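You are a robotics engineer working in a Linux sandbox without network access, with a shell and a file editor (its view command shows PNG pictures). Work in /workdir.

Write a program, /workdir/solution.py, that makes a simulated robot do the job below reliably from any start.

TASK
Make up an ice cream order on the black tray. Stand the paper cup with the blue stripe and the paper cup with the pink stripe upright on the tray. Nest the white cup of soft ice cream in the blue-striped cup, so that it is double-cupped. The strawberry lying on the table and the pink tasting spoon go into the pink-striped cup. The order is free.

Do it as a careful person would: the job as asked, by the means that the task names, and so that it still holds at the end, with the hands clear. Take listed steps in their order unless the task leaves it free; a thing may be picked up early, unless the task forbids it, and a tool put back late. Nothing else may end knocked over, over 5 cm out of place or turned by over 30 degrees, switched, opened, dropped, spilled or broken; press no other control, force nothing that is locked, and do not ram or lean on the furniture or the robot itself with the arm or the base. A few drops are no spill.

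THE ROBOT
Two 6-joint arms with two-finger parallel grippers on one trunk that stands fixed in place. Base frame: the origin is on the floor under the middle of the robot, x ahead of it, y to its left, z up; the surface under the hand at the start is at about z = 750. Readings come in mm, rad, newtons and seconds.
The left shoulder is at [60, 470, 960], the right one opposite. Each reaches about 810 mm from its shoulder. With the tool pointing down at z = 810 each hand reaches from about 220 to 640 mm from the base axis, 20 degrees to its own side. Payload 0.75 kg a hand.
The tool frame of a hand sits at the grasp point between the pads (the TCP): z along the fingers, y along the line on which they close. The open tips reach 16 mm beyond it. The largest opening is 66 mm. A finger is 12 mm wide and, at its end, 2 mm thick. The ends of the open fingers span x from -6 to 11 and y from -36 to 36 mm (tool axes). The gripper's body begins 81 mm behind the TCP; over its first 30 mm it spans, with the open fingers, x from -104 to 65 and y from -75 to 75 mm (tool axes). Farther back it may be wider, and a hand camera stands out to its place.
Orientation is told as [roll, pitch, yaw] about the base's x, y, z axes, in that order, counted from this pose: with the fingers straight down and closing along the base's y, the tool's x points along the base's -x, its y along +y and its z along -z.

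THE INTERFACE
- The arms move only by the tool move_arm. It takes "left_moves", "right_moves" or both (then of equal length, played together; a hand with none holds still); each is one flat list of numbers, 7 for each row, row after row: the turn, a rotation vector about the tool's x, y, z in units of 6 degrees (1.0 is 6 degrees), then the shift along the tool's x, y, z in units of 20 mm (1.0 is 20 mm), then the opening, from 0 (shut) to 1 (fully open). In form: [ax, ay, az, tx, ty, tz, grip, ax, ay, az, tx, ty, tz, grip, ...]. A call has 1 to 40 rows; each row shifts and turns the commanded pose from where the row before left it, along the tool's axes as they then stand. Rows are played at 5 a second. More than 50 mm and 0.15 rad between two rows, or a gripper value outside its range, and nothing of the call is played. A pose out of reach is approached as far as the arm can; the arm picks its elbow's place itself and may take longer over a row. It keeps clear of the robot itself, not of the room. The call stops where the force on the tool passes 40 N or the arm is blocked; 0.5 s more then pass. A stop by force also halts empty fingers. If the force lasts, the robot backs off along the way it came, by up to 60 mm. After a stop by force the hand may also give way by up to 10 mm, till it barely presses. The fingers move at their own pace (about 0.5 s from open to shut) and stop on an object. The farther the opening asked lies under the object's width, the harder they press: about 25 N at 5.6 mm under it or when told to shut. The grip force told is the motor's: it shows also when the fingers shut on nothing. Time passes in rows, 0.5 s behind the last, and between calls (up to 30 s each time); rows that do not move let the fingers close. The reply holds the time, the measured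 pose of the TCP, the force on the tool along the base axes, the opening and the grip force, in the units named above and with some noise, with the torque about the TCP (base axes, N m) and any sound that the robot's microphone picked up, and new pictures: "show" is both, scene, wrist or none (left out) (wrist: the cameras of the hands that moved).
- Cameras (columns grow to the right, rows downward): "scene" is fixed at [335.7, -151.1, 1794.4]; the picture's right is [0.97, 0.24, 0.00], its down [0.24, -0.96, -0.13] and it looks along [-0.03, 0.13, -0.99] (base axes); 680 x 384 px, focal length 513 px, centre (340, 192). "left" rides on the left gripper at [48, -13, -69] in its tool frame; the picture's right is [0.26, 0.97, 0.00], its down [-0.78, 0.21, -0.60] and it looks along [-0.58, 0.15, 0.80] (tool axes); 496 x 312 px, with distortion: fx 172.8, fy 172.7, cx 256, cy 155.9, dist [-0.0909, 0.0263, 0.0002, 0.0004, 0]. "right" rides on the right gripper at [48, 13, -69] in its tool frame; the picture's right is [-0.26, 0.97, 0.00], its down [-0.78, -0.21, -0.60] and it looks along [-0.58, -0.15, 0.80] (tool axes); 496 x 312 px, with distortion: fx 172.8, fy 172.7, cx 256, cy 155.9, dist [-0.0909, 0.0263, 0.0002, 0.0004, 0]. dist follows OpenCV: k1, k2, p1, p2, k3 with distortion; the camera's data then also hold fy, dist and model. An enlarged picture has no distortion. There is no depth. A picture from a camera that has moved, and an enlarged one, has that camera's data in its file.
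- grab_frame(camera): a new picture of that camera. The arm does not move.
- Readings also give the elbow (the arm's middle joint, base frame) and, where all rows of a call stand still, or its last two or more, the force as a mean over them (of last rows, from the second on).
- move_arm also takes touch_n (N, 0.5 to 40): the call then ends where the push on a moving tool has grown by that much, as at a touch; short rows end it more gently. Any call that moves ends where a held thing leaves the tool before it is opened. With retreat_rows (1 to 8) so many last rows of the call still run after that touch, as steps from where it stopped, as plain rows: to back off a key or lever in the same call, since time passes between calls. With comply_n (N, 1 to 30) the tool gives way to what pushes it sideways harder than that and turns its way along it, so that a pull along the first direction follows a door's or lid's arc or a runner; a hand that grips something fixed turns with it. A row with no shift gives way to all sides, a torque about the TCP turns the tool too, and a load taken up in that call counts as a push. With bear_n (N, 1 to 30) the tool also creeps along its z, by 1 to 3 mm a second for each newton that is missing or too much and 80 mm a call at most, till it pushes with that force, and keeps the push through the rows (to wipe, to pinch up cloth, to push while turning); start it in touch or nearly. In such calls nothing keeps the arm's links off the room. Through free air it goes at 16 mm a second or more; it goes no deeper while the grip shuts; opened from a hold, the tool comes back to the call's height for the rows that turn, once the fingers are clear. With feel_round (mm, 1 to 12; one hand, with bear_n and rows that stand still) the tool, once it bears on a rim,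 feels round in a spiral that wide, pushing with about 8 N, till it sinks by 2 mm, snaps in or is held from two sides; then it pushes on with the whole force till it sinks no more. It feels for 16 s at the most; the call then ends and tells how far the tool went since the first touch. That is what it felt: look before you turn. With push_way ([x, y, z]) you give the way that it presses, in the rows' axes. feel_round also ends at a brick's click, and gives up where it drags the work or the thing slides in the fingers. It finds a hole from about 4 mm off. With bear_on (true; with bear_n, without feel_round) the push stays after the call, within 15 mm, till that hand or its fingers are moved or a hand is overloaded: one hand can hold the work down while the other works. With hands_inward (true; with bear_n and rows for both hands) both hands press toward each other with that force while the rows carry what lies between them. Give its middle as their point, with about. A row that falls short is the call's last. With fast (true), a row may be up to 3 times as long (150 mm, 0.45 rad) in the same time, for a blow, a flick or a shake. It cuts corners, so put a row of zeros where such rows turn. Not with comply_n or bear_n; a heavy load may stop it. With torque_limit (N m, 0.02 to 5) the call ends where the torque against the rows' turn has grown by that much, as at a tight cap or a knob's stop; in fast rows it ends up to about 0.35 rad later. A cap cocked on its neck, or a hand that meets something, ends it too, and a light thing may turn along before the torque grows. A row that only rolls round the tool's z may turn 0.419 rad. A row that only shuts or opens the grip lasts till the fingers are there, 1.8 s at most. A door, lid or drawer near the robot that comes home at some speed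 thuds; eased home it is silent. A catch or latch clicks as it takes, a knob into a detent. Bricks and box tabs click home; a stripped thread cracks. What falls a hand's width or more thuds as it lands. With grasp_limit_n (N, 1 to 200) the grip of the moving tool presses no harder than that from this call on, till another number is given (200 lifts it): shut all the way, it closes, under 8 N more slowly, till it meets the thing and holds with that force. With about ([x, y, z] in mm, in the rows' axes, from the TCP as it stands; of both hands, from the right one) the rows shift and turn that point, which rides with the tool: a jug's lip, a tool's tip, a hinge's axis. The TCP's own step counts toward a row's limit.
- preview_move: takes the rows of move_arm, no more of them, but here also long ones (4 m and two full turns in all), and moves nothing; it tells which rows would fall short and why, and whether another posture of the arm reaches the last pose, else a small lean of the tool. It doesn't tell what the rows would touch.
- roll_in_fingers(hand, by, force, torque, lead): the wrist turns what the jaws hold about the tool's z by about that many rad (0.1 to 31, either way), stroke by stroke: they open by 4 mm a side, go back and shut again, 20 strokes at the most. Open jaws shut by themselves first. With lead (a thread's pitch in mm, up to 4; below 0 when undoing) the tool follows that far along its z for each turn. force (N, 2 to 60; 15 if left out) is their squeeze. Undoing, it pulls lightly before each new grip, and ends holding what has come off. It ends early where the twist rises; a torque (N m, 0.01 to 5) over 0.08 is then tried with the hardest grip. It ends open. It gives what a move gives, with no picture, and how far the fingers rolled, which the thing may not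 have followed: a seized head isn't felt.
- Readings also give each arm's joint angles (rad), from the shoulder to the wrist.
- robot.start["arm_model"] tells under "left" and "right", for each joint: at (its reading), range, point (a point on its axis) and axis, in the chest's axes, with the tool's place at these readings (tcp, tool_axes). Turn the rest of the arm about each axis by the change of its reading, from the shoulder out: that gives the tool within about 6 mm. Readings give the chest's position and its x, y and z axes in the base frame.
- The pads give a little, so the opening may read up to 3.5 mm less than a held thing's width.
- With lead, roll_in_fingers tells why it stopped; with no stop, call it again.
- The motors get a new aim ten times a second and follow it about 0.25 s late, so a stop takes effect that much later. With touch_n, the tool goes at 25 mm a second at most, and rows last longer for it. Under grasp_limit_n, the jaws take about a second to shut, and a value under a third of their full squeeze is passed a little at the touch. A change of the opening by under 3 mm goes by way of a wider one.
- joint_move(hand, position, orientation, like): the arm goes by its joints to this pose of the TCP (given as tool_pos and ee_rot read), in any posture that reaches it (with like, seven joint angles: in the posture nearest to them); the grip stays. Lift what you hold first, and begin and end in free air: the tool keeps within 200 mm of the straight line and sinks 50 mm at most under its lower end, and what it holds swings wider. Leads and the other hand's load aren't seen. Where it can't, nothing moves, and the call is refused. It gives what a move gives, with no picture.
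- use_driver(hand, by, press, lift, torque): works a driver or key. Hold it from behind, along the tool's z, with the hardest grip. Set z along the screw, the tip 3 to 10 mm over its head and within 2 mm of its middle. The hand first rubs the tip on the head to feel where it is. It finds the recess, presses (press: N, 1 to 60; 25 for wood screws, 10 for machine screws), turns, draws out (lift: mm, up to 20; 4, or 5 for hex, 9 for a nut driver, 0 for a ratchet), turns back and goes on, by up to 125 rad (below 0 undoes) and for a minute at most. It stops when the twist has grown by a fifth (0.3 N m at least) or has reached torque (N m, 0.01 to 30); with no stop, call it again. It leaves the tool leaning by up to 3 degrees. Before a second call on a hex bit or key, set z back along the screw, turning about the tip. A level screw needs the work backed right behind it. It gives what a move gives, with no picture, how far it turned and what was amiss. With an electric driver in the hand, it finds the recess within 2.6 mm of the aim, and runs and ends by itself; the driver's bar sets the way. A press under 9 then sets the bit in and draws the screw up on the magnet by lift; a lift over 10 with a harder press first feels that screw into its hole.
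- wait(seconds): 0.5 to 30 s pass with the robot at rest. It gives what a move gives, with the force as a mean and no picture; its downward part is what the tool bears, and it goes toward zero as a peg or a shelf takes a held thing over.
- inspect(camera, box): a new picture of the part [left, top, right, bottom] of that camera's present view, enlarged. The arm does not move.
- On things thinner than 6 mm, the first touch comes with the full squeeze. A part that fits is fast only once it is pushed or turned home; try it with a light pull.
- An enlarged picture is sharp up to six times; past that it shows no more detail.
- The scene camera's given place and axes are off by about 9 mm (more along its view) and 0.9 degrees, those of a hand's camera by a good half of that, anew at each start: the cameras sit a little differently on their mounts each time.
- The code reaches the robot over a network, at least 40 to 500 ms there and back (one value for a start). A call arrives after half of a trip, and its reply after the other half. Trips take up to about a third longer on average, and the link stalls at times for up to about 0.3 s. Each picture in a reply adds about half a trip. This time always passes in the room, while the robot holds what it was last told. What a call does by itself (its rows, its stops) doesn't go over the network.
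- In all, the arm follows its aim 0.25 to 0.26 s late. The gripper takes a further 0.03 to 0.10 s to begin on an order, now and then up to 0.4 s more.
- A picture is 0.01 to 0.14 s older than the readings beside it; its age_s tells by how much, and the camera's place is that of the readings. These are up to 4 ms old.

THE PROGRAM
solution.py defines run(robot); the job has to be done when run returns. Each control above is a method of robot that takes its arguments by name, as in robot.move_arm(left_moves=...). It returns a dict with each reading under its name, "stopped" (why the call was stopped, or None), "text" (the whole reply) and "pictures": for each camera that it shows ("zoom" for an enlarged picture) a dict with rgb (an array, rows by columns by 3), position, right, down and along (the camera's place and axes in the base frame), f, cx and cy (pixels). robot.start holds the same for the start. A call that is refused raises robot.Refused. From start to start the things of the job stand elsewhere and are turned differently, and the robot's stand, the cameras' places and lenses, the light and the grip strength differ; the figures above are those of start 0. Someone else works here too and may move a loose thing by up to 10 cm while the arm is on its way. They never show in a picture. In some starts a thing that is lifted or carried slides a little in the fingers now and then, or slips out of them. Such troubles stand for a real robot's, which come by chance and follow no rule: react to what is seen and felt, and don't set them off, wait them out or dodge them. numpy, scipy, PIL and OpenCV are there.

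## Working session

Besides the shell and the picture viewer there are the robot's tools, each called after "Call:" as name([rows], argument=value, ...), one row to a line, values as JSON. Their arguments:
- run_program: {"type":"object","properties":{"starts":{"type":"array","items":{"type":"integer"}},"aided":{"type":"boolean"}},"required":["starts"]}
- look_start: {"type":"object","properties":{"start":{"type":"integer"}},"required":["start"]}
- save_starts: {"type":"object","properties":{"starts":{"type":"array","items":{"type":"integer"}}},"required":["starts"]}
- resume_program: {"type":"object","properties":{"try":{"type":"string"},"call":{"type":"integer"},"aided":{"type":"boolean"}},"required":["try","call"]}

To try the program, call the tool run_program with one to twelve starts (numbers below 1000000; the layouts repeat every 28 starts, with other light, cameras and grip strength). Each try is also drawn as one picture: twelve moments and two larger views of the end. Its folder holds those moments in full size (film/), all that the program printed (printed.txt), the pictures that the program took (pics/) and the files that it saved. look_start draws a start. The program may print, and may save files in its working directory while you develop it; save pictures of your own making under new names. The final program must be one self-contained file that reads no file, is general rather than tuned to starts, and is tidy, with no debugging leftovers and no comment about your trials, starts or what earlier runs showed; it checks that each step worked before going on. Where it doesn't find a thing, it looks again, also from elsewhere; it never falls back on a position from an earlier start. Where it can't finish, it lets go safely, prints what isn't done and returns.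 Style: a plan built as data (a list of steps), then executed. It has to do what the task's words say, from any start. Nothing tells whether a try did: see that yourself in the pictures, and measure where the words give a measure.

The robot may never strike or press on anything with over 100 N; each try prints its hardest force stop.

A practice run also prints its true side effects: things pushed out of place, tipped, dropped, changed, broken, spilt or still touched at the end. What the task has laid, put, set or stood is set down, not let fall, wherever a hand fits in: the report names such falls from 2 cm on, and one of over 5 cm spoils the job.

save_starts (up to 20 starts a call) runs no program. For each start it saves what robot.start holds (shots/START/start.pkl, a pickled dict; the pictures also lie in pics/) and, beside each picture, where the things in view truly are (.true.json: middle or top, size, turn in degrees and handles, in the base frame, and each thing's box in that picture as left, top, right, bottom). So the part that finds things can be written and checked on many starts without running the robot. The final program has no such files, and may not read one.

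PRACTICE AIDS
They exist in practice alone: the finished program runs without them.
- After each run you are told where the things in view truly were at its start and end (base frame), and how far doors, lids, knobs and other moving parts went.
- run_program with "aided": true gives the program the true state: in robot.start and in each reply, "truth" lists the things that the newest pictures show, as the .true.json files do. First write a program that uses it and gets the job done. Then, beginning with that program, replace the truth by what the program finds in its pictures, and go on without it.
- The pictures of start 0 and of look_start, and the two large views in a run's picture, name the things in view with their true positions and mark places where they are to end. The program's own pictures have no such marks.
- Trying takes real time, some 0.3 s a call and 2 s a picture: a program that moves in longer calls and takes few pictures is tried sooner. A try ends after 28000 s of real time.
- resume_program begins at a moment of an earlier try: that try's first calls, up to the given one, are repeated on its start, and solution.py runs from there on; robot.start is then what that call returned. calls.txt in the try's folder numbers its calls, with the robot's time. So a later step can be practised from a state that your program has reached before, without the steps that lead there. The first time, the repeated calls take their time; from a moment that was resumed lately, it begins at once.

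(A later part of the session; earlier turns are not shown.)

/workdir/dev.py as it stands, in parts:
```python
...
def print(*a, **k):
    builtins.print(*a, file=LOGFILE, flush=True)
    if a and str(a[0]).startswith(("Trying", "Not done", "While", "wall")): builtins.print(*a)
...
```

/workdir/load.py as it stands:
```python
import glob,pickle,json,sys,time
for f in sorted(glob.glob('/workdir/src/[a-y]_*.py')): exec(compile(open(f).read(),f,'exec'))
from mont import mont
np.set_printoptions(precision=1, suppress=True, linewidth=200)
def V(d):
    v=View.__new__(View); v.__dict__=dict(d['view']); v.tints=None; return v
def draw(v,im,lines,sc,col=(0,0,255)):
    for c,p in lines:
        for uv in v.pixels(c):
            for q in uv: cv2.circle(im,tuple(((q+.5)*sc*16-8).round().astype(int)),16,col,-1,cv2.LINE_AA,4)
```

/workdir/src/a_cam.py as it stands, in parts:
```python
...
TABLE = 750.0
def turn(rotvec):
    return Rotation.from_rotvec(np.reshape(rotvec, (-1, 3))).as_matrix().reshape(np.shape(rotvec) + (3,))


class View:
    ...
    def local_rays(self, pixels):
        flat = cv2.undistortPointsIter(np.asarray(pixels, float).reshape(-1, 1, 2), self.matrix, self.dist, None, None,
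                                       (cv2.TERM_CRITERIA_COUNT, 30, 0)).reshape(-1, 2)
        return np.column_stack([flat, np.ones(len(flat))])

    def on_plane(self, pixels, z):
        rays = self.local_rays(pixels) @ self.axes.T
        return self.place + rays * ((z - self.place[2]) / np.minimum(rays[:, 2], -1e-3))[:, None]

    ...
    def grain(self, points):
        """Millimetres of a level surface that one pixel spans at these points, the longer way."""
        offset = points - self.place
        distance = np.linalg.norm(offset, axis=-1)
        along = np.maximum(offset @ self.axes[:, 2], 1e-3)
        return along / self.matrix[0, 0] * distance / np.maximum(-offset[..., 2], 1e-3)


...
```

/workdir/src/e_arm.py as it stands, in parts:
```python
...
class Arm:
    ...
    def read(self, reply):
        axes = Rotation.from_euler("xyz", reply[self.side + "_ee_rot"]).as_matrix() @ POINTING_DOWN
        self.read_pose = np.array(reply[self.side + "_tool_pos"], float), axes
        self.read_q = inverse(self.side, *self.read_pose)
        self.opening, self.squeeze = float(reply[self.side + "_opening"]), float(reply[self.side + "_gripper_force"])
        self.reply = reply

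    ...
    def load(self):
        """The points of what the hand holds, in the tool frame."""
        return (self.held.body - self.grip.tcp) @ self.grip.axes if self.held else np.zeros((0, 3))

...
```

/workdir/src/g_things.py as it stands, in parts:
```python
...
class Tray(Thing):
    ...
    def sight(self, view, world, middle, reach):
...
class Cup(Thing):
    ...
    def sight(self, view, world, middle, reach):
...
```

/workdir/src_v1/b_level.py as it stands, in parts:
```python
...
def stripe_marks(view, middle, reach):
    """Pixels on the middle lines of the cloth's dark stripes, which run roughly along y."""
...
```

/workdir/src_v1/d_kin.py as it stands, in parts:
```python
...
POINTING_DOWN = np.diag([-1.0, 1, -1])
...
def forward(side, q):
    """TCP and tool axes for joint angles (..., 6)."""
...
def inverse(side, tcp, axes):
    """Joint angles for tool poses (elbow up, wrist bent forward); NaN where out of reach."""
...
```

View /workdir/start0/pics/000_scene.png

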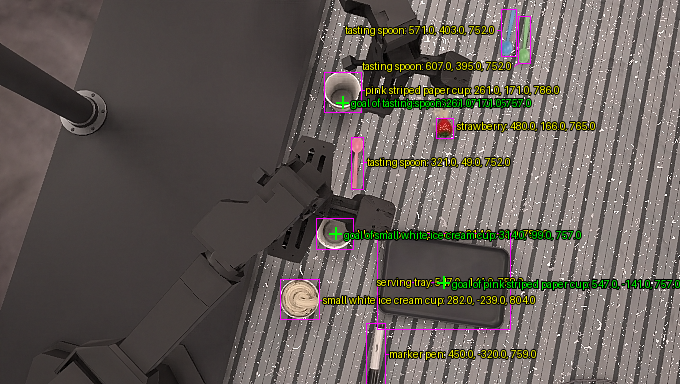

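```bash
cd /workdir && ls runs | tail -20; cat sm.sh; cat show.py; cat show2.py; cat mock2.py; ls runs/022*; cat runs/022*/printed.txt | head -40
```

```text
015_start119
016_start119
017_start113
017_start119
018_start119
019_start119
020_start142
020_start143
020_start144
020_start146
020_start147
020_start148
020_start149
020_start150
020_start151
020_start152
020_start153
020_start154
021_start152
022_start146
#!/bin/bash
# short digest of a run's log
for r in "$@"; do echo "=== $r"; grep -v "look at tcp.*corr [^|]*$\|scene, offset\|tray: found\|in place .*True\|cup: found\|spoon: found\|strawberry: found" $(ls runs/$r*/log.txt 2>/dev/null || ls runs/$r*/printed.txt) | cut -c1-${W:-175} | sed 's/; the commanded pose is now.*//; s/move_arm stopped in //'; done
from load import *
run=sys.argv[1]; D=pickle.load(open(glob.glob(f'runs/{run}*/views.pkl')[0],'rb'))
sc=float(sys.argv[2]); cols=int(sys.argv[3])
ims=[cv2.cvtColor(np.where(D[int(k)]['view']['usable'][...,None]>0,D[int(k)]['view']['rgb'],D[int(k)]['view']['rgb']//2+np.uint8([0,0,60])),cv2.COLOR_RGB2BGR) for k in sys.argv[4:]]
mont(ims,cols,'t.png',sc,[D[int(k)]['name'] for k in sys.argv[4:]])
from load import *
sc=float(sys.argv[1]); cols=int(sys.argv[2]); ims=[]; names=[]; C={}
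for a in sys.argv[3:]:
    run,ks=a.split(':')
    D=C.setdefault(run,pickle.load(open(sorted(glob.glob(f'runs/*{run}/views.pkl'))[-1],'rb')))
    for k in ks.split(','):
        d=D[int(k)]; v=V(d); im=cv2.cvtColor(v.rgb,cv2.COLOR_RGB2BGR)
        if d.get('held') and 'cup' in d['held']:
            g=Grip(*d['grip']); tcp,axes=d['pose']
            for q in v.pixels(tcp+(Cup.body-g.tcp)@g.axes@axes.T): cv2.circle(im,tuple(np.round(q).astype(int)),1,(0,0,255),-1)
        ims.append(im); names.append(run+' '+d['name'])
mont(ims,cols,'t.png',sc,names)
# dry run of the worker with perfect perception and an ideal arm
from mock import *
class Fake(Arm):
    def jump(s,tcp,axes): s.read_q=s.joints(tcp,axes); s.command=1
    def follow(s,path,learn=True):
        s.read_q=path[-1]; LOG['rows']+=len(path)
        tcp,axes=forward(s.side,path)
        if s.held:
            low=carried(s.load(),tcp,axes)[...,2].min(-1)-TABLE
            LOG['h'].append(int(low.max())); LOG['rows_held']+=len(path)
        LOG['stretch']=max(LOG['stretch'],int(stretch(path).max()))
    def settle(s,*a): pass
    def fingers(s,width,rows=3,**k):
        s.width=min(width,66); s.opening=s.width if not k else {'spoon':8,'strawberry':31}.get(LOG['thing'].name,58); s.squeeze=5*bool(k); return True
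    def open_to(s,w): s.fingers(w)
    def pinch_up(s,*a): pass
    def holds(s): return True
    def look(s,o): LOG['looks']+=1; return None
for c in (Cup,IceCream,Loose,Spoon,Tray): c.sight=lambda *a:True
Worker.scene=lambda s:None; Worker.in_place=lambda *a:True
_v=vantage
def vantage2(world,arm,thing,tcp,axes,slant,d):
    p=_v(world,arm,thing,tcp,axes,slant,d)
    if p is None: LOG['v'].append('NONE'); return p
    cam=p.tcp+p.axes@arm.mount[0]-thing.marks().mean(0)
    LOG['v'].append(f"{thing.name[:3]} d{np.linalg.norm(cam):.0f} s{np.degrees(np.arccos(cam[2]/np.linalg.norm(cam))):.0f} m{np.linalg.norm(p.tcp-tcp):.0f} a{np.degrees(angle_between(p.axes,axes)):.0f} v{share_shown(arm,thing.marks(),p.tcp[None],p.axes)[0]:.2f}")
    return p
import load
load.vantage=vantage2
for i in map(int,sys.argv[1:]):
    w=true_world(layout(i)); r=Rb(i); W=Worker(r); W.arms={s:Fake(r,s) for s in SIGN}; W.world=w; W.take_turn(None)
    plan=build_plan(w,W.arms,jobs_left(w))
    for st in plan:
        LOG=dict(rows=0,rows_held=0,h=[],v=[],looks=0,stretch=0,thing=w[st.thing]); t=time.time()
        try: W.carry_out(st)
        except Trouble as e: print('   TROUBLE',e); W.arms[st.side].held=None
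        print(i,st.side[0],st.thing[:5],f'{time.time()-t:.1f}s',LOG['rows'],LOG['rows_held'],LOG['h'],LOG['stretch'],' | '.join(LOG['v']),flush=True)
calls.txt
film
film.png
pics
printed.txt
solution.py
in op 24.2 0.0 [307. -30. 821.] None [([299.0, 8.0, 786.0], 0)] []
shut op 3.1 7.7 [306. -29. 821.] None [([299.0, 6.0, 786.0], 1)] []
up op 3.1 8.5 [308. -27. 855.] None [([302.0, 9.0, 821.0], 1)] []
side op 3.1 8.3 [ 347. -109.  853.] None [([340.0, -73.0, 818.0], 1)] []
back op 3.1 7.9 [309. -30. 853.] None [([302.0, 6.0, 818.0], 1)] []
down op 3.1 7.6 [307. -29. 821.] None [([300.0, 6.0, 786.0], 0)] []
open op 24.0 0.0 [307. -29. 821.] None [([299.0, 7.0, 786.0], 0)] []
out op 24.0 0.1 [308. -29. 867.] None [([299.0, 7.0, 786.0], 0)] []
in op 24.0 0.1 [308. -32. 819.] None [([299.0, 7.0, 786.0], 0)] []
shut op 2.9 17.3 [307. -32. 819.] None [([300.0, 4.0, 786.0], 0)] []
up op 2.9 17.2 [308. -30. 852.] None [([301.0, 6.0, 819.0], 1)] []
side op 2.9 16.7 [ 348. -109.  852.] None [([340.0, -74.0, 818.0], 1)] []
back op 2.9 17.2 [307. -31. 850.] None [([300.0, 5.0, 817.0], 1)] []
down op 2.9 17.3 [307. -31. 821.] None [([299.0, 5.0, 788.0], 1)] []
open op 24.6 0.1 [307. -31. 821.] None [([299.0, 6.0, 786.0], 0)] []
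out op 24.6 0.0 [308. -29. 867.] None [([299.0, 6.0, 786.0], 0)] []
in op 24.6 0.1 [298. -31. 819.] None [([299.0, 6.0, 786.0], 0)] []
shut op 3.1 33.4 [299. -30. 820.] None [([298.0, 8.0, 789.0], 7)] []
up op 3.1 32.8 [299. -33. 851.] None [([298.0, 5.0, 821.0], 6)] []
side op 3.1 33.0 [ 340. -113.  851.] None [([338.0, -75.0, 820.0], 6)] []
back op 3.1 32.7 [299. -34. 849.] None [([297.0, 5.0, 818.0], 6)] []
down op 3.1 33.4 [299. -34. 820.] None [([298.0, 5.0, 789.0], 6)] []
open op 23.9 0.1 [298. -33. 820.] None [([300.0, 8.0, 786.0], 0)] []
out op 23.9 0.1 [298. -32. 864.] None [([300.0, 8.0, 786.0], 0)] []
```

```bash
cd /workdir && ls runs/022*/pics | head -60 | tr '\n' ' '; cat load.py; cat mont.py; cat lg2.py; W=200 ./sm.sh 020_start149 | sed -n 1,45p
```

```text
000_left.json 000_left.png 000_right.json 000_right.png 000_scene.json 000_scene.png 003_scene.json 003_scene.png 006_right.json 006_right.png 011_right.json 011_right.png 014_right.json 014_right.png 020_right.json 020_right.png 023_right.json 023_right.png 026_right.json 026_right.png 028_right.json 028_right.png 030_right.json 030_right.png 034_right.json 034_right.png 037_right.json 037_right.png 040_right.json 040_right.png 042_right.json 042_right.png 045_right.json 045_right.png 047_right.json 047_right.png 051_right.json 051_right.png 053_right.json 053_right.png 055_right.json 055_right.png 058_right.json 058_right.png 061_right.json 061_right.png 065_right.json 065_right.png 067_right.json 067_right.png 069_right.json 069_right.png 072_right.json 072_right.png 076_right.json 076_right.png 079_right.json 079_right.png 082_right.json 082_right.png import glob,pickle,json,sys,time
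for f in sorted(glob.glob('/workdir/src/[a-y]_*.py')): exec(compile(open(f).read(),f,'exec'))
from mont import mont
np.set_printoptions(precision=1, suppress=True, linewidth=200)
def V(d):
    v=View.__new__(View); v.__dict__=dict(d['view']); v.tints=None; return v
def draw(v,im,lines,sc,col=(0,0,255)):
    for c,p in lines:
        for uv in v.pixels(c):
            for q in uv: cv2.circle(im,tuple(((q+.5)*sc*16-8).round().astype(int)),16,col,-1,cv2.LINE_AA,4)
import sys, numpy as np, cv2
def mont(ims, cols, out, sc=1.0, labels=None):
    ims=[cv2.resize(i,None,fx=sc,fy=sc,interpolation=cv2.INTER_AREA if sc<1 else cv2.INTER_CUBIC) if sc!=1 else i.copy() for i in ims]
    h=max(i.shape[0] for i in ims); w=max(i.shape[1] for i in ims)
    rows=(len(ims)+cols-1)//cols
    M=np.zeros((rows*h,cols*w,3),np.uint8)
    for k,i in enumerate(ims):
        if labels: cv2.putText(i,str(labels[k]),(4,16),cv2.FONT_HERSHEY_SIMPLEX,0.5,(0,255,255),1,cv2.LINE_AA)
        M[k//cols*h:k//cols*h+i.shape[0],k%cols*w:k%cols*w+i.shape[1]]=i
    cv2.imwrite(out,M)
if __name__=='__main__':
    out=sys.argv[1]; cols=int(sys.argv[2]); sc=float(sys.argv[3]); fs=sys.argv[4:]
    mont([cv2.imread(f) for f in fs],cols,out,sc,[f.split('/')[-1][:-4] for f in fs])
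import pickle,sys,glob,numpy as np
L=pickle.load(open(sorted(glob.glob(f'runs/*{sys.argv[1]}/log.pkl'))[-1],'rb'))
for k in range(int(sys.argv[2]),int(sys.argv[3])+1):
    n,a,r=L[k-1]
    side='left' if 'left_moves' in a or a.get('hand')=='left' else 'right'
    if side+'_tool_pos' not in r: continue
    rows=np.reshape(a.get(side+'_moves',[]),(-1,7))
    print(k,n[:5],len(rows),'ord',rows[-1:,6].round(3)*66,a.get('grasp_limit_n',''),'t',r.get('clock'),r[side+'_tool_pos'],'op',r[side+'_opening'],'sq',r[side+'_gripper_force'],(r.get('stopped') or '')[:18])
=== 020_start149
SURVEY (call 0)
   missing [] left ['spoon', 'strawberry', 'pink cup', 'blue cup', 'white cup'] others [array([670.9, 543.7]), array([561. , 543.4])] shift [array([ 2.4, -5.7,  0.3]), array([ 7. , 10.2, -0.4])]
STEP left pink cup -> table [420.  60.   0.] (call 13, t 36.8)
   !! call 22 row 8 (left hand): the held thing left the tool
    c23 fingers 57: opening 56.7 squeeze 2.0 tcp [528.6 216.3 802.1] tilt 55 stretch 470
    c25 fingers 66: opening 66.2 squeeze 0.0 tcp [528.6 216.4 802.1] tilt 55 stretch 470
    c27 fingers 57: opening 57.0 squeeze 1.7 tcp [528.7 216.1 802.5] tilt 55 stretch 470
  [8 c29] holds pink cup: True refit [ 0.  0. -1.] turn 0 op 57.0 sq 2.0 tcp [526.8 217.  834.4] model-true [ 6.9 -2.   0.4] tilt 0 vs 0
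  [10 c32] holds pink cup: True refit [0. 0. 0.] turn 0 op 57.0 sq 1.8 tcp [425.4  68.3 829.3] model-true [ 7.9 -1.4  0.2] tilt 0 vs 0
    c35 fingers 66: opening 65.9 squeeze 0.2 tcp [423.9  68.  803. ] tilt 55 stretch 510
STEP left spoon -> pink cup [ 0.  0. 26.] (call 38, t 102.9)
    c40 fingers 26: opening 30.0 squeeze 0.0 tcp [440.9 167.8 875.2] tilt 54 stretch 483
    c42 fingers 26: opening 25.9 squeeze 0.1 tcp [441.  167.7 875.5] tilt 54 stretch 482
    pinch from [292.7  66.7 768. ]
        [293.6  65.1 767.6] F [-4.0, 8.6, 5.6] op 25.9 0.0 t 128.5
        [294.4  63.8 766.1] F [1.8, -1.2, 12.7] op 13.6 0.3 t 130.7
        [295.9  63.8 766.2] F [-4.2, 8.6, 8.4] op 7.9 18.7 t 133.8
        [290.2  69.4 785.9] F [-0.5, 1.6, -8.8] op 7.9 19.5 t 135.4
        [290.2  69.5 786.2] F [-1.9, 2.7, -2.3] op 7.9 19.6 t 136.4
  [14 c54] holds spoon: True refit [0. 0. 0.] turn 0 op 7.9 sq 19.6 tcp [293.4  65.1 801.6] model-true [ 8.8 -5.5  0.8] tilt 1 vs 0
  [16 c58] left look at tcp [358.5  80.5 922.9] corr [-0.3  0.2  1.4] | held spoon model-true [8.  1.9 2. ] tilt 1 op 7.9 sq 19.1
  [17 c60] left look at tcp [407.6  41.8 912.7] corr [ 0.1  0.1 -0.6] | held spoon model-true [ 9.   1.1 -1.7] tilt 57 op 7.9 sq 19.8
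      in place pink cup: False (array([-5.6, -5.6,  0. ]), 0.0) [ 7.7 -0.2]
  [18 c62] left look at tcp [358.   73.2 921.4] corr [ 0.4 -0.1 -0.1] | held spoon model-true [7.7 2.6 2.4] tilt 0 op 7.9 sq 19.5
  [19 c64] left look at tcp [407.8  41.5 913.8] corr [ 0.2 -0.2 -0.2] | held spoon model-true [ 9.3  0.8 -1.6] tilt 57 op 7.9 sq 19.3
      in place pink cup: False (array([-5.6, -5.6,  0. ]), 0.0) [ 7.5 -0.1]
  [20 c65] holds spoon: True refit [0. 0. 0.] turn 0 op 7.9 sq 19.3 tcp [407.8  41.5 913.8] model-true [ 9.3  0.8 -1.6] tilt 57 vs 58
    c69 fingers 21: opening 20.9 squeeze 0.0 tcp [407.2  41.8 833.6] tilt 58 stretch 506
STEP left strawberry -> pink cup [ 0.  0. 26.] (call 72, t 182.2)
    c74 fingers 46: opening 45.9 squeeze 0.1 tcp [462.3 126.4 900.2] tilt 29 stretch 480
    c81 fingers 0: opening 30.2 squeeze 4.0 tcp [629.  187.8 775.8] tilt 26 stretch 540
  [24 c83] holds strawberry: True refit [0. 0. 0.] turn 0 op 30.2 sq 4.2 tcp [630.6 188.5 807.6] model-true [ 1.6 -7.  -3.2] tilt 3 vs 0
  [26 c86] left look at tcp [394.6 116.  919.8] corr [ 0.3 -0.2  0.2] | held strawberry model-true [ 4.5 -7.7  1.9] tilt 26 op 30.2 sq 4.6
  [27 c88] left look at tcp [421.   68.1 873.7] corr [ 0.1 -0.9  0.8] | held strawberry model-true [ 3.9 -8.6  1.8] tilt 26 op 30.2 sq 4.5
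  [28 c89] holds strawberry: True refit [0. 0. 0.] turn 0 op 30.2 sq 4.5 tcp [421.   68.1 873.7] model-true [ 3.9 -8.6  1.8] tilt 26 vs 29
    c92 fingers 35: opening 32.9 squeeze 0.0 tcp [416.   60.8 822.6] tilt 12 stretch 518
    c94 fingers 35: opening 33.0 squeeze 0.1 tcp [416.   60.7 822.7] tilt 12 stretch 518
    c96 fingers 35: opening 33.0 squeeze 0.2 tcp [415.8  60.8 822.6] tilt 12 stretch 518
    c98 fingers 35: opening 33.1 squeeze 0.0 tcp [415.8  60.9 822.7] tilt 12 stretch 518
Trying again: the left hand doesn't open.
    c100 fingers 43: opening 35.7 squeeze 0.1 tcp [415.1  60.9 822.8] tilt 12 stretch 517
    c102 fingers 43: opening 35.8 squeeze 0.1 tcp [414.9  61.1 822.9] tilt 12 stretch 517
    c104 fingers 43: opening 36.2 squeeze 0.0 tcp [414.9  61.  823. ] tilt 12 stretch 517
    c106 fingers 43: opening 36.5 squeeze 0.0 tcp [414.8  61.  823.1] tilt 12 stretch 517
```

```bash
cd /workdir && python3 mont.py t.png 3 1.0 runs/022*/pics/{014,020,026,028,037,065,067,069,076}_right.png; python3 lg2.py start149 86 110; grep -h "fingers 3[3-9]\|fingers 4[0-2]" runs/020*/log.txt runs/020*/printed.txt 2>/dev/null | cut -c1-120
```

```text
86 move_ 1 ord [0.]  t 213.4 [388.3, 118.2, 923.3] op 30.2 sq 4.6 
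87 move_ 9 ord [0.]  t 216.6 [415.4, 72.2, 876.4] op 30.2 sq 4.1 
88 move_ 1 ord [0.]  t 217.5 [416.0, 71.7, 877.2] op 30.2 sq 4.5 
90 move_ 6 ord [0.]  t 220.6 [412.4, 64.5, 826.7] op 30.2 sq 3.9 
91 move_ 1 ord [0.]  t 221.6 [412.0, 65.2, 825.5] op 30.5 sq 3.7 
92 move_ 5 ord [35.178]  t 223.5 [411.9, 64.7, 826.0] op 32.9 sq 0.0 
93 move_ 1 ord [35.178]  t 224.5 [412.1, 64.6, 826.1] op 32.9 sq 0.0 
94 move_ 5 ord [35.178]  t 226.3 [411.9, 64.7, 826.0] op 33.0 sq 0.1 
95 move_ 1 ord [35.178]  t 227.2 [411.8, 64.7, 826.0] op 33.0 sq 0.1 
96 move_ 5 ord [35.178]  t 229.0 [411.7, 64.8, 825.9] op 33.0 sq 0.2 
97 move_ 1 ord [35.178]  t 230.0 [411.6, 64.8, 825.9] op 33.1 sq 0.0 
98 move_ 5 ord [35.178]  t 231.8 [411.7, 64.9, 826.0] op 33.1 sq 0.0 
99 move_ 1 ord [35.178]  t 232.8 [411.6, 65.0, 826.0] op 33.1 sq 0.0 
100 move_ 5 ord [43.098]  t 239.4 [411.0, 64.9, 826.1] op 35.7 sq 0.1 
101 move_ 1 ord [43.098]  t 240.3 [410.9, 64.9, 826.1] op 35.7 sq 0.1 
102 move_ 5 ord [43.098]  t 242.1 [410.8, 65.0, 826.2] op 35.8 sq 0.1 
103 move_ 1 ord [43.098]  t 243.1 [410.8, 65.0, 826.2] op 36.1 sq 0.0 
104 move_ 5 ord [43.098]  t 244.9 [410.8, 65.0, 826.3] op 36.2 sq 0.0 
105 move_ 1 ord [43.098]  t 245.9 [410.7, 65.0, 826.3] op 36.3 sq 0.0 
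106 move_ 5 ord [43.098]  t 247.6 [410.7, 65.0, 826.4] op 36.5 sq 0.0 
107 move_ 1 ord [43.098]  t 248.6 [410.7, 65.0, 826.4] op 36.6 sq 0.0 
108 move_ 5 ord [46.53]  t 255.2 [410.8, 64.7, 826.5] op 39.9 sq 0.0 
109 move_ 1 ord [46.53]  t 256.1 [410.7, 64.7, 826.5] op 39.8 sq 0.1 
110 move_ 5 ord [46.53]  t 257.9 [410.6, 64.7, 826.6] op 40.3 sq 0.0 
    c74 fingers 36: opening 35.8 squeeze 0.0 tcp [475.3 242.  824.3] tilt 0 stretch 467
    c73 fingers 37: opening 36.7 squeeze 0.0 tcp [341.3 208.2 822.5] tilt 0 stretch 394
    c74 fingers 36: opening 36.6 squeeze 0.1 tcp [396.3 121.1 821.3] tilt 0 stretch 484
    c63 fingers 37: opening 36.7 squeeze 0.0 tcp [416.3 358.2 823.7] tilt 0 stretch 376
    c75 fingers 37: opening 37.0 squeeze 0.0 tcp [495.5 202.3 824.3] tilt 0 stretch 516
    c98 fingers 36: opening 35.6 squeeze 0.1 tcp [433.3 242.7 823.5] tilt 0 stretch 440
    c92 fingers 35: opening 32.9 squeeze 0.0 tcp [416.   60.8 822.6] tilt 12 stretch 518
    c94 fingers 35: opening 33.0 squeeze 0.1 tcp [416.   60.7 822.7] tilt 12 stretch 518
    c96 fingers 35: opening 33.0 squeeze 0.2 tcp [415.8  60.8 822.6] tilt 12 stretch 518
    c98 fingers 35: opening 33.1 squeeze 0.0 tcp [415.8  60.9 822.7] tilt 12 stretch 518
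    c66 fingers 37: opening 35.1 squeeze 0.0 tcp [397.8 205.5 824.2] tilt 0 stretch 438
    c68 fingers 37: opening 35.1 squeeze 0.0 tcp [397.7 205.3 824.5] tilt 0 stretch 438
    c70 fingers 37: opening 35.2 squeeze 0.1 tcp [397.9 205.3 824.5] tilt 0 stretch 438
    c72 fingers 37: opening 35.3 squeeze 0.2 tcp [397.9 205.3 824.7] tilt 0 stretch 438
    c205 fingers 36: opening 36.2 squeeze 0.0 tcp [518.8 400.4 922. ] tilt 25 stretch 511
    c78 fingers 37: opening 36.8 squeeze 0.1 tcp [538.2 223.5 822.8] tilt 12 stretch 513
    c83 fingers 36: opening 36.2 squeeze 0.0 tcp [301.9 131.1 822.5] tilt 0 stretch 418
    c68 fingers 36: opening 36.2 squeeze 0.0 tcp [362.3 153.7 824.4] tilt 0 stretch 443
    c73 fingers 36: opening 34.5 squeeze 0.0 tcp [448.9 225.8 822.5] tilt 0 stretch 464
    c75 fingers 36: opening 35.5 squeeze 0.0 tcp [449.3 225.7 822.8] tilt 0 stretch 464
```

View /workdir/t.png

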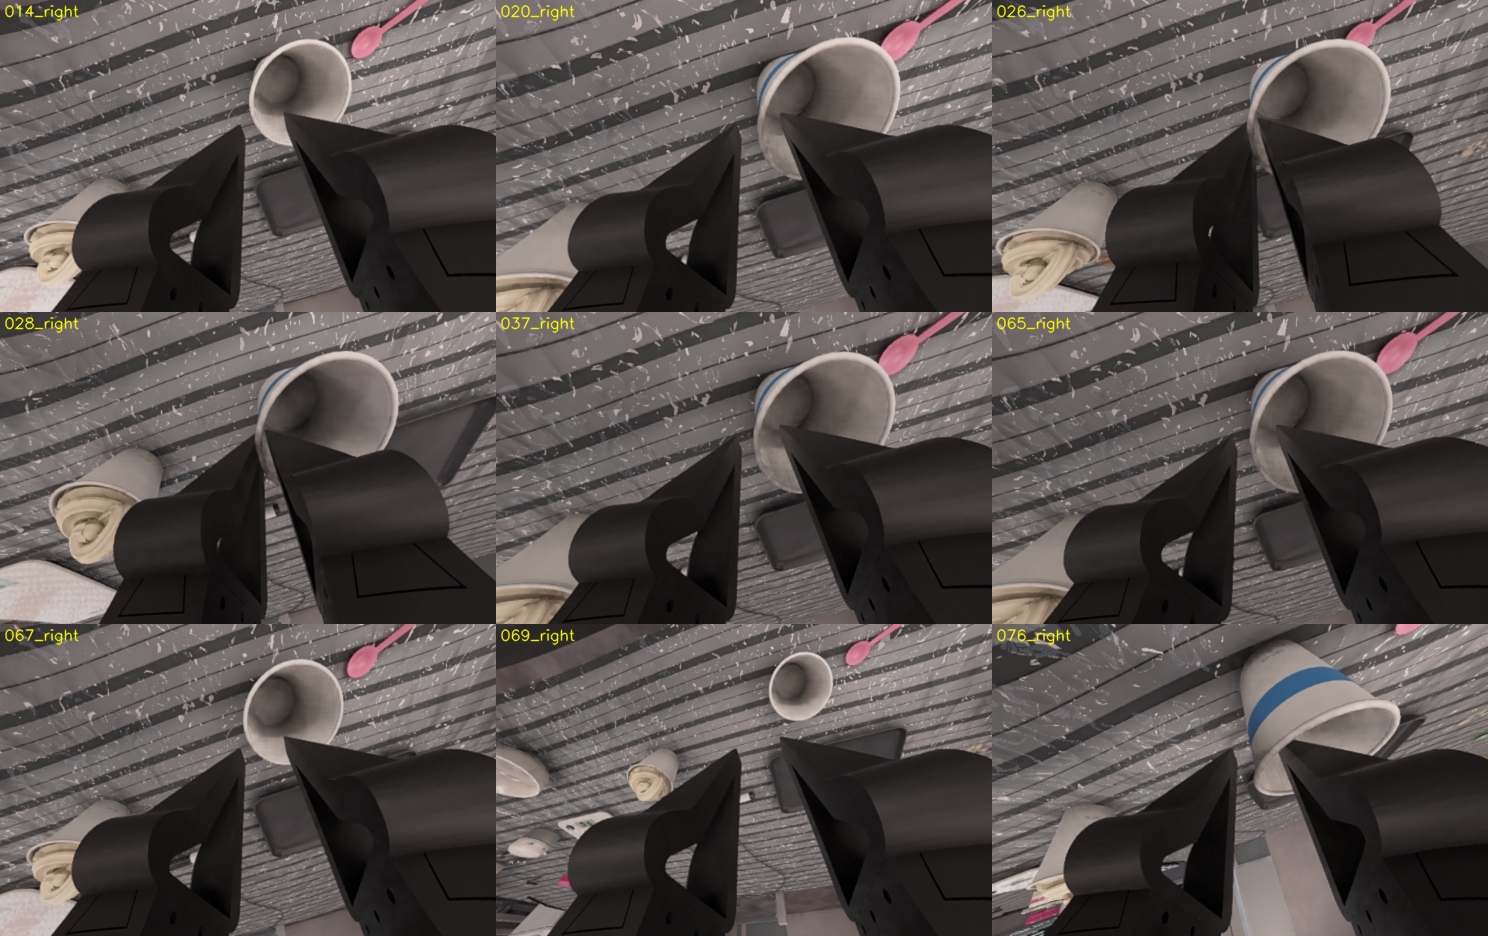

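```bash
cd /workdir && for r in runs/020*; do echo "== $r"; cat $r/log.txt $r/printed.txt 2>/dev/null | grep "held white cup\|holds white cup" | sed 's/.*\[\([0-9]* c[0-9]*\)\]/\1/; s/refit.*turn 0//; s/look at tcp//; s/held white cup//; s/holds white cup//' | cut -c1-150; done
```

```text
== runs/020_start142
42 c136 : False  op 66.0 sq 0.1 tcp [ 379.5 -145.2  840.8] model-true [  0.7 -14.4   7.2] tilt 2 vs 0
43 c137 : False  op 66.0 sq 0.1 tcp [ 379.5 -145.2  840.8] model-true [  1.7 -14.4   7.2] tilt 2 vs 0
== runs/020_start143
60 c184 : True  op 62.5 sq 9.4 tcp [ 239.7 -357.1  841.4] model-true [-1.   5.8  0.8] tilt 1 vs 0
62 c187 right  [ 341.1 -330.2  881.4] NOT LEVELLED |  model-true [-1.5  5.6  0.8] tilt 1 op 62.5 sq 9.5
63 c189 right  [ 434.5 -267.7  897.7] corr [-0.7 -0.7 -2.3] |  model-true [-2.5  5.1  0.1] tilt 0 op 62.5 sq 9.4
64 c190 : True  op 62.5 sq 9.4 tcp [ 434.5 -267.7  897.7] model-true [-2.5  5.1  0.1] tilt 0 vs 1
== runs/020_start144
51 c173 : True  op 62.5 sq 9.7 tcp [ 243.  -307.2  840.8] model-true [-2.9 -4.4 -0.7] tilt 0 vs 0
53 c176 right  [ 341.3 -235.   879. ] NOT LEVELLED |  model-true [-2.4 -5.2 -0.5] tilt 1 op 62.6 sq 9.9
54 c178 right  [ 439.7 -158.2  897.5] corr [-1.1 -0.5 -1.1] |  model-true [-2.4 -5.4 -0.1] tilt 0 op 62.6 sq 9.7
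55 c179 : True  op 62.6 sq 9.7 tcp [ 439.7 -158.2  897.5] model-true [-2.4 -5.4 -0.1] tilt 0 vs 1
== runs/020_start146
39 c131 : True  op 62.4 sq 10.1 tcp [ 378.9 -253.5  841.5] model-true [ 6.1 -5.7 -0.1] tilt 0 vs 0
41 c134 right  [391.3 -20.6 854.2] NOT LEVELLED |  model-true [ 5.2 -5.7  0.6] tilt 1 op 62.4 sq 9.6
42 c136 right  [488.3  -9.7 897.9] corr [-0.4  0.3 -0.3] |  model-true [ 4.8 -4.9  0.4] tilt 0 op 62.4 sq 9.7
43 c137 : True  op 62.4 sq 9.7 tcp [488.3  -9.7 897.9] model-true [ 4.8 -4.9  0.4] tilt 0 vs 0
== runs/020_start147
72 c277 : True  op 62.6 sq 9.3 tcp [ 388.5 -119.9  839. ] model-true [3.  1.7 0.5] tilt 0 vs 1
74 c280 right  [ 434.4 -128.1  873.9] NOT LEVELLED |  model-true [0.9 0.7 0.3] tilt 0 op 62.6 sq 9.6
75 c284 right  [ 555.6 -130.8  898.3] corr [0.6 0.1 0.4] |  model-true [1.  0.9 0.7] tilt 0 op 62.6 sq 9.6
76 c285 : True  op 62.6 sq 9.6 tcp [ 555.6 -130.8  898.3] model-true [2.  1.9 2.7] tilt 0 vs 0
== runs/020_start148
49 c156 : True  op 62.7 sq 10.2 tcp [ 302.7 -260.4  841.5] model-true [ 2.8 -6.7  0.9] tilt 0 vs 0
51 c159 right  [ 415.3 -157.6  875.6] corr [0.2 0.6 0.1] |  model-true [ 2.7 -6.8  1. ] tilt 1 op 62.7 sq 10.7
52 c163 right  [ 548.7 -155.6  898.4] corr [-0.1  0.4  0.2] |  model-true [ 2.2 -5.9  0.8] tilt 1 op 62.7 sq 9.9
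53 c164 : True  op 62.7 sq 9.9 tcp [ 548.7 -155.6  898.4] model-true [ 2.2 -5.9  0.8] tilt 1 vs 1
== runs/020_start149
59 c202 : True  op 62.8 sq 9.8 tcp [ 319.3 -350.5  842.2] model-true [7.8 4.2 0.6] tilt 0 vs 1
61 c205 right  [460.3 -80.4 878.1] NOT LEVELLED |  model-true [7.4 3.  2.5] tilt 0 op 62.8 sq 10.0
62 c209 right  [573.8 -73.5 896.1] corr [-1.9  0.  -0.7] |  model-true [5.8 2.9 0.5] tilt 1 op 62.8 sq 10.1
63 c210 : True  op 62.8 sq 10.1 tcp [573.8 -73.5 896.1] model-true [5.8 2.9 0.5] tilt 1 vs 1
== runs/020_start150
49 c178 : True  op 62.9 sq 10.4 tcp [ 361.2 -359.9  841.4] model-true [-4.3 -3.2  0.8] tilt 0 vs 0
51 c181 right  [484.8 -91.2 870.9] corr [-0.1 -0.   0.4] |  model-true [-4.7 -3.5  0.3] tilt 1 op 62.9 sq 9.7
52 c185 right  [ 600.3 -126.3  897.3] corr [-1.1 -0.5  0.3] |  model-true [-5.2 -3.6  0.7] tilt 0 op 62.9 sq 9.2
53 c186 : True  op 62.9 sq 9.2 tcp [ 600.3 -126.3  897.3] model-true [-5.2 -3.6  0.7] tilt 0 vs 1
== runs/020_start151
43 c138 : True  op 62.5 sq 11.1 tcp [ 403.1 -230.4  839.5] model-true [ 3.3 -2.7 -0.1] tilt 0 vs 0
45 c141 right  [ 432.9 -112.5  860.8] corr [-0.5 -3.1  7. ] |  model-true [ 1.8 -5.6  7.2] tilt 1 op 62.5 sq 11.1
46 c143 right  [ 391.8 -148.3  875.4] corr [-0.7  1.1 -8.8] |  model-true [ 1.7 -4.4 -1.2] tilt 1 op 62.5 sq 11.1
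47 c147 right  [ 515.2 -103.9  897.3] corr [-0.5  0.9  0.5] |  model-true [ 0.2 -4.6 -0.2] tilt 0 op 62.5 sq 11.3
48 c148 : True  op 62.5 sq 11.3 tcp [ 515.2 -103.9  897.3] model-true [ 0.2 -4.6 -0.2] tilt 0 vs 0
== runs/020_start152
69 c239 : True  op 63.1 sq 11.3 tcp [ 391.3 -322.9  841.4] model-true [-5.2 -7.2 -0.2] tilt 0 vs 0
71 c242 right  [ 461.9 -158.2  881.6] corr [11.7  1.2  7. ] |  model-true [ 4.5 -5.5  5. ] tilt 2 op 62.0 sq 12.3
72 c246 right  [529.7 -72.5 890.4] corr [-9.9 -1.  -5.8] |  model-true [-5.8 -7.7 -6.2] tilt 5 op 60.4 sq 11.1
73 c248 right  [ 386.8 -156.8  964.9] corr [ 1.2 -0.2  0.7] |  model-true [-4.8 -8.  -7.7] tilt 5 op 60.4 sq 11.5
74 c252 right  [528.2 -84.9 895.6] corr [-1.2 -0.2  0. ] |  model-true [ -4.9  -8.  -10. ] tilt 8 op 59.3 sq 11.7
75 c253 : True  op 59.3 sq 11.7 tcp [528.2 -84.9 895.6] model-true [-4.9 -8.  -9. ] tilt 8 vs 0
== runs/020_start153
62 c225 : True  op 62.6 sq 10.0 tcp [ 308.9 -277.9  839.5] model-true [-7.8  0.9 -0.1] tilt 0 vs 1
64 c228 right  [ 375.5 -177.2  892.5] NOT LEVELLED |  model-true [-7.5  1.2 -0.2] tilt 0 op 62.6 sq 9.6
65 c232 right  [ 525.7 -146.7  899.7] corr [-1.   0.8  0.4] |  model-true [-7.9  0.1 -0.8] tilt 0 op 62.6 sq 10.0
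66 c233 : True  op 62.6 sq 10.0 tcp [ 525.7 -146.7  899.7] model-true [-7.9  0.1 -0.8] tilt 0 vs 0
== runs/020_start154
44 c147 : True  op 62.7 sq 11.2 tcp [ 313.9 -214.8  840.5] model-true [ 4.1 -2.  -0. ] tilt 0 vs 0
46 c150 right  [383.6 -74.8 873.4] NOT LEVELLED |  model-true [ 3.7 -1.8  0.8] tilt 0 op 62.7 sq 10.1
47 c154 right  [495.9 -35.4 897.7] corr [-0.8  0.3  1. ] |  model-true [ 1.9 -1.9  1.2] tilt 0 op 62.7 sq 9.6
48 c155 : True  op 62.7 sq 9.6 tcp [495.9 -35.4 897.7] model-true [ 2.9 -1.9  2.2] tilt 0 vs 0
```

```bash
cd /workdir && python3 show2.py 1.0 3 152:66,69,72,75 142:42,43
```

```text
(no output)
```

View /workdir/t.png

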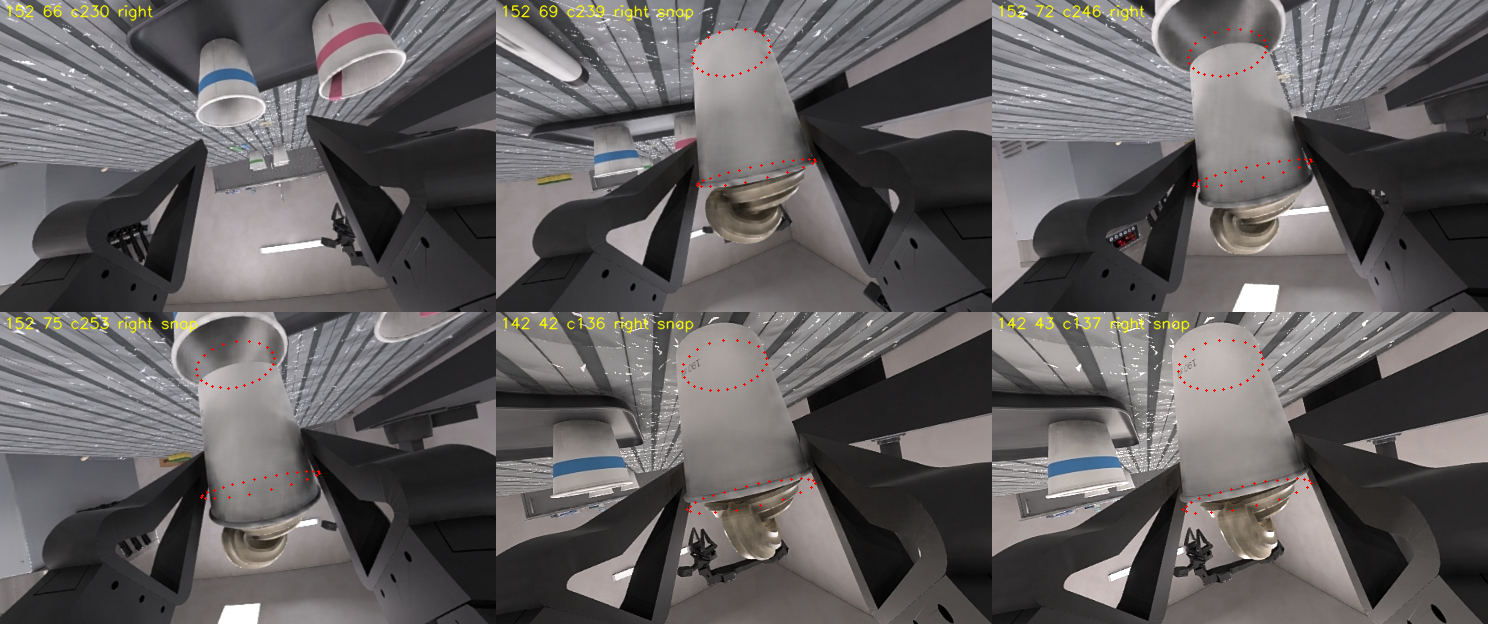

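```bash
cd /workdir && cat > st.py <<'E'
from load import *
import re
for run in sorted(glob.glob('runs/020*')):
    txt=open(glob.glob(run+'/log.txt')[0] if glob.glob(run+'/log.txt') else run+'/printed.txt').read()
    D=pickle.load(open(run+'/views.pkl','rb')); n={'left':0,'right':0}; prev={}
    for m in re.finditer(r'\[(\d+) c(\d+)\] (\w+) look at tcp \[(.*?)\] (corr \[(.*?)\]|NOT)',txt):
        k,side=int(m[1]),m[3]
        if not m[6]: continue
        c=np.array(m[6].split(),float); n[side]+=1
        if n[side]>2 and np.abs(c[::2]).max()>2.6:
            v=V(D[k]); mk=stripe_marks(v,v.place[:2],400); P=v.on_plane(mk,TABLE); g=v.grain(P)
            print(run[-3:],k,side,n[side],'corr',c,'h',int(v.place[2]-750),'marks',len(mk),'near',(g<1.5).sum(),(g<2.5).sum(),'xspan',np.percentile(P[:,0]-v.place[0],[3,97]).round(),'yspan',np.percentile(P[:,1]-v.place[1],[3,97]).round(),D[k].get('held'))
E
python3 st.py
```

```text
142 26 left 16 corr [-2.3  0.4 -3. ] h 121 marks 237 near 51 129 xspan [-281.  203.] yspan [-292. -127.] None
142 49 left 25 corr [-1.2  0.3 -3.1] h 289 marks 695 near 108 492 xspan [-59. 345.] yspan [-257.  345.] None
142 74 left 33 corr [-1.7  0.7 -3. ] h 286 marks 589 near 92 422 xspan [-46. 318.] yspan [-225.  331.] None
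143 42 right 6 corr [-0.3  2.2 -4.7] h 281 marks 567 near 30 330 xspan [-67. 376.] yspan [-364.  302.] None
147 16 left 10 corr [-1.9  1.8 -3.1] h 149 marks 334 near 103 225 xspan [-91. 353.] yspan [-256.  -50.] None
147 30 right 3 corr [-3.2 -0.6  3.4] h 183 marks 261 near 25 132 xspan [137. 347.] yspan [-345.  294.] None
147 48 right 9 corr [ 3.6 -0.5  2. ] h 169 marks 130 near 92 109 xspan [-53. 181.] yspan [-328.  -52.] None
147 49 right 10 corr [-6.8  1.  -2.7] h 85 marks 88 near 77 88 xspan [-60.  81.] yspan [-133.  -55.] None
148 6 left 3 corr [-7.2 -7.  -3.9] h 111 marks 177 near 130 160 xspan [-14. 228.] yspan [-151.  107.] None
148 62 right 17 corr [0.3 0.9 6.7] h 340 marks 571 near 3 328 xspan [-222.  343.] yspan [-360.  195.] None
148 63 right 18 corr [0.1 0.2 6.6] h 347 marks 577 near 0 323 xspan [-222.  344.] yspan [-363.  205.] None
149 12 left 6 corr [-3.  -0.7 -1.2] h 129 marks 151 near 108 133 xspan [-13. 220.] yspan [-216.   85.] None
149 32 right 4 corr [ 0.7  0.3 -4.6] h 243 marks 421 near 61 253 xspan [ 79. 371.] yspan [-314.  210.] None
149 34 right 6 corr [-0.1  0.9  6. ] h 282 marks 484 near 73 346 xspan [-34. 353.] yspan [-184.  318.] None
150 6 left 3 corr [ 4.8  4.4 -0.5] h 122 marks 180 near 147 166 xspan [-89. 154.] yspan [-42. 216.] None
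150 28 right 5 corr [ 0.3 -2.3 -3.3] h 296 marks 619 near 92 450 xspan [-67. 356.] yspan [-332.  260.] None
151 45 right 9 corr [-0.5 -3.1  7. ] h 115 marks 89 near 18 46 xspan [-174.  310.] yspan [103. 288.] white cup
151 46 right 10 corr [-0.7  1.1 -8.8] h 129 marks 80 near 14 40 xspan [-133.  312.] yspan [102. 308.] white cup
152 50 right 10 corr [-0.6 -2.5 -3.3] h 151 marks 180 near 59 123 xspan [-178.  -16.] yspan [ 35. 353.] None
152 55 left 21 corr [ 1.3  0.2 -2.9] h 271 marks 621 near 115 440 xspan [  8. 332.] yspan [-232.  284.] None
152 66 right 18 corr [ 0.2 -0.4 -4.1] h 153 marks 166 near 24 71 xspan [-254.  352.] yspan [ 89. 320.] None
152 71 right 21 corr [11.7  1.2  7. ] h 136 marks 81 near 7 29 xspan [-266.  180.] yspan [100. 339.] white cup
152 72 right 22 corr [-9.9 -1.  -5.8] h 142 marks 182 near 18 77 xspan [-207.  342.] yspan [ 85. 344.] white cup
152 81 right 28 corr [-0.1  1.   3.6] h 294 marks 543 near 48 408 xspan [ 17. 341.] yspan [-295.  146.] None
152 88 right 32 corr [-1.4  0.8 -3.5] h 294 marks 606 near 92 391 xspan [-59. 346.] yspan [-344.  314.] None
153 16 left 10 corr [-2.7  2.7 -0.3] h 165 marks 390 near 222 316 xspan [  8. 331.] yspan [-176.  249.] None
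153 73 right 18 corr [0.4 1.7 2.7] h 273 marks 496 near 104 329 xspan [-259.  387.] yspan [-25. 380.] None
154 52 left 22 corr [ 1.8 -1.3  4.2] h 220 marks 475 near 262 417 xspan [-70. 335.] yspan [-162.  230.] None
```

```bash
cd /workdir && cat > st.py <<'E'
from load import *
import re
from multiprocessing import Pool
def one(run):
    txt=open(glob.glob(run+'/log.txt')[0] if glob.glob(run+'/log.txt') else run+'/printed.txt').read()
    D=pickle.load(open(run+'/views.pkl','rb')); L=pickle.load(open(run+'/log.pkl','rb')); S={'left':[],'right':[]}
    for m in re.finditer(r'\[(\d+) c(\d+)\] (\w+) look at tcp \[(.*?)\] corr',txt):
        k,c,side=int(m[1]),int(m[2]),m[3]; r=L[c-1][2]
        axes = Rotation.from_euler("xyz", r[side + "_ee_rot"]).as_matrix() @ POINTING_DOWN
        q=inverse(side,np.array(r[side+'_tool_pos']),axes); v=V(D[k]); mk=stripe_marks(v,v.place[:2],400); P=v.on_plane(mk,TABLE); g=v.grain(P)
        rays=v.local_rays(mk)@v.axes.T; h=v.place[2]-TABLE
        def ac(rays,x): t=rays@turn(x[:3]).T; return t[:,0]*(h+x[3])/-t[:,2]+x[4]
        nu,nv=(v.local_rays(mk+d)@v.axes.T for d in ((1,0),(0,1))); z=np.zeros(5); pp=np.hypot(ac(nu,z)-ac(rays,z),ac(nv,z)-ac(rays,z))
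        J=np.column_stack([(ac(rays,e*1e-5)-ac(rays,z))/1e-5 for e in np.eye(5)])/(0.5*pp+0.2)[:,None]
        C=np.linalg.inv(J.T@J)
        S[side].append(dict(k=k,q=q,place=v.place,axes=v.axes,mount=D[k]['mount'],h=h,n=len(mk),near=(g<2.5).sum(),sd=np.sqrt(np.diag(C)),held=D[k].get('held'),run=run[-3:],side=side))
    return S
with Pool(8) as p: R=p.map(one,sorted(glob.glob('runs/020*')))
pickle.dump(R,open('w/sight.pkl','wb'))
E
nproc; python3 st.py; cat > st2.py <<'E'
from load import *
R=pickle.load(open('w/sight.pkl','rb')); out=[]
for S in R:
  for side,s in S.items():
    if len(s)<6: continue
    mount=s[-1]['mount']; q=np.array([d['q'] for d in s]); axes=np.array([d['axes'] for d in s])@mount[1].T; tcps=np.array([d['place'] for d in s])-axes@mount[0]
    def off(x):
        tcp,model=forward(side,q+x[:6]); return np.column_stack([(tcp-tcps)[:,::2]+x[6:],Rotation.from_matrix(model@np.swapaxes(axes,1,2)).as_rotvec()/0.005])
    x=least_squares(lambda x:np.concatenate([off(x).ravel(),x/[0.008,0.01,0.01,0.05,0.05,0.05,5,2]]),np.zeros(8),loss='soft_l1',x_scale='jac').x
    for d,o in zip(s,off(x)): out.append([d['h'],d['n'],d['near'],d['sd'][4],d['sd'][3],*o])
A=np.array(out); print(len(A))
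for name,col,bins in (('h',0,[0,120,150,180,220,260,300,400]),('near',2,[0,50,80,120,200,300,999]),('sdz',4,[0,.1,.15,.2,.3,.4,.6,1,9]),('sdx',3,[0,.1,.15,.2,.3,.4,.6,1,9])):
    print(name)
    for a,b in zip(bins,bins[1:]):
        m=(A[:,col]>=a)&(A[:,col]<b)
        if m.any(): print('  ',a,b,m.sum(),'mean',A[m,5:7].mean(0),'rms',np.sqrt((A[m,5:]**2).mean(0)),'max',np.abs(A[m,5:7]).max(0))
E
python3 st2.py
```

```text
2
599
h
   0 120 77 mean [0.  0.2] rms [0.7 1.1 0.6 0.8 0.7] max [2.7 7.1]
   120 150 62 mean [-0.   0.1] rms [1.3 1.1 1.  0.7 1.3] max [8.9 3.1]
   150 180 39 mean [-0.1  0. ] rms [1.  1.3 0.6 1.9 0.4] max [5.5 4.1]
   180 220 116 mean [-0.1  0. ] rms [0.5 0.9 0.6 0.5 0.2] max [2.3 4.8]
   220 260 96 mean [-0.2 -0.1] rms [0.6 1.2 0.6 0.7 0.2] max [1.8 6.2]
   260 300 196 mean [0.1 0. ] rms [0.5 0.5 0.5 0.4 0.2] max [1.6 2.3]
   300 400 13 mean [ 0.1 -0.3] rms [0.4 0.4 0.7 0.7 0.2] max [0.7 1. ]
near
   0 50 21 mean [-0.5 -0.4] rms [2.  2.  1.5 1.2 2.1] max [8.9 7.1]
   50 80 41 mean [0.1 0.6] rms [0.6 1.7 0.6 0.5 0.6] max [1.2 4.8]
   80 120 59 mean [-0.3  0.2] rms [1.1 1.  0.6 1.7 0.6] max [5.5 4.9]
   120 200 76 mean [-0.   0.1] rms [0.7 1.  0.6 0.6 0.4] max [2.3 6.2]
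   200 300 103 mean [-0.   0.1] rms [0.6 1.  0.6 0.6 0.3] max [1.6 5.4]
   300 999 299 mean [ 0.  -0.1] rms [0.4 0.5 0.6 0.5 0.2] max [1.4 2.3]
sdz
   0 0.1 18 mean [-0.2 -0.4] rms [0.4 0.6 0.4 0.6 0.2] max [1.  1.2]
   0.1 0.15 31 mean [-0.2 -0.2] rms [0.5 0.5 0.6 0.5 0.3] max [1.  1.8]
   0.15 0.2 23 mean [-0.  -0.1] rms [0.5 0.5 0.5 0.5 0.2] max [1. 1.]
   0.2 0.3 87 mean [-0.   0.1] rms [0.5 0.7 0.5 0.4 0.4] max [1.6 2.8]
   0.3 0.4 177 mean [ 0.1 -0. ] rms [0.6 0.7 0.5 0.5 0.4] max [2.7 4.9]
   0.4 0.6 152 mean [-0.1 -0.1] rms [0.7 0.9 0.6 1.2 0.3] max [5.5 7.1]
   0.6 1 56 mean [-0.   0.4] rms [1.4 1.3 1.  0.7 1.3] max [8.9 5.4]
   1 9 55 mean [0.  0.3] rms [0.6 1.7 0.6 0.7 0.4] max [1.5 6.2]
sdx
   0.1 0.15 17 mean [-0. -0.] rms [0.2 0.3 0.5 0.5 0.3] max [0.5 0.8]
   0.15 0.2 65 mean [ 0. -0.] rms [0.4 0.7 0.6 0.4 0.3] max [1.2 2.2]
   0.2 0.3 158 mean [-0.  0.] rms [0.6 0.7 0.6 0.6 0.4] max [2.7 4.9]
   0.3 0.4 151 mean [0.1 0.1] rms [0.5 1.  0.5 0.6 0.3] max [1.4 6.2]
   0.4 0.6 150 mean [-0.1 -0.1] rms [1.  1.  0.8 1.2 0.8] max [8.9 7.1]
   0.6 1 37 mean [0.1 0.3] rms [0.7 1.4 0.7 0.7 0.3] max [1.5 4.5]
   1 9 21 mean [-0.1  0.4] rms [0.7 1.6 0.5 0.5 0.4] max [1.8 4.8]
```

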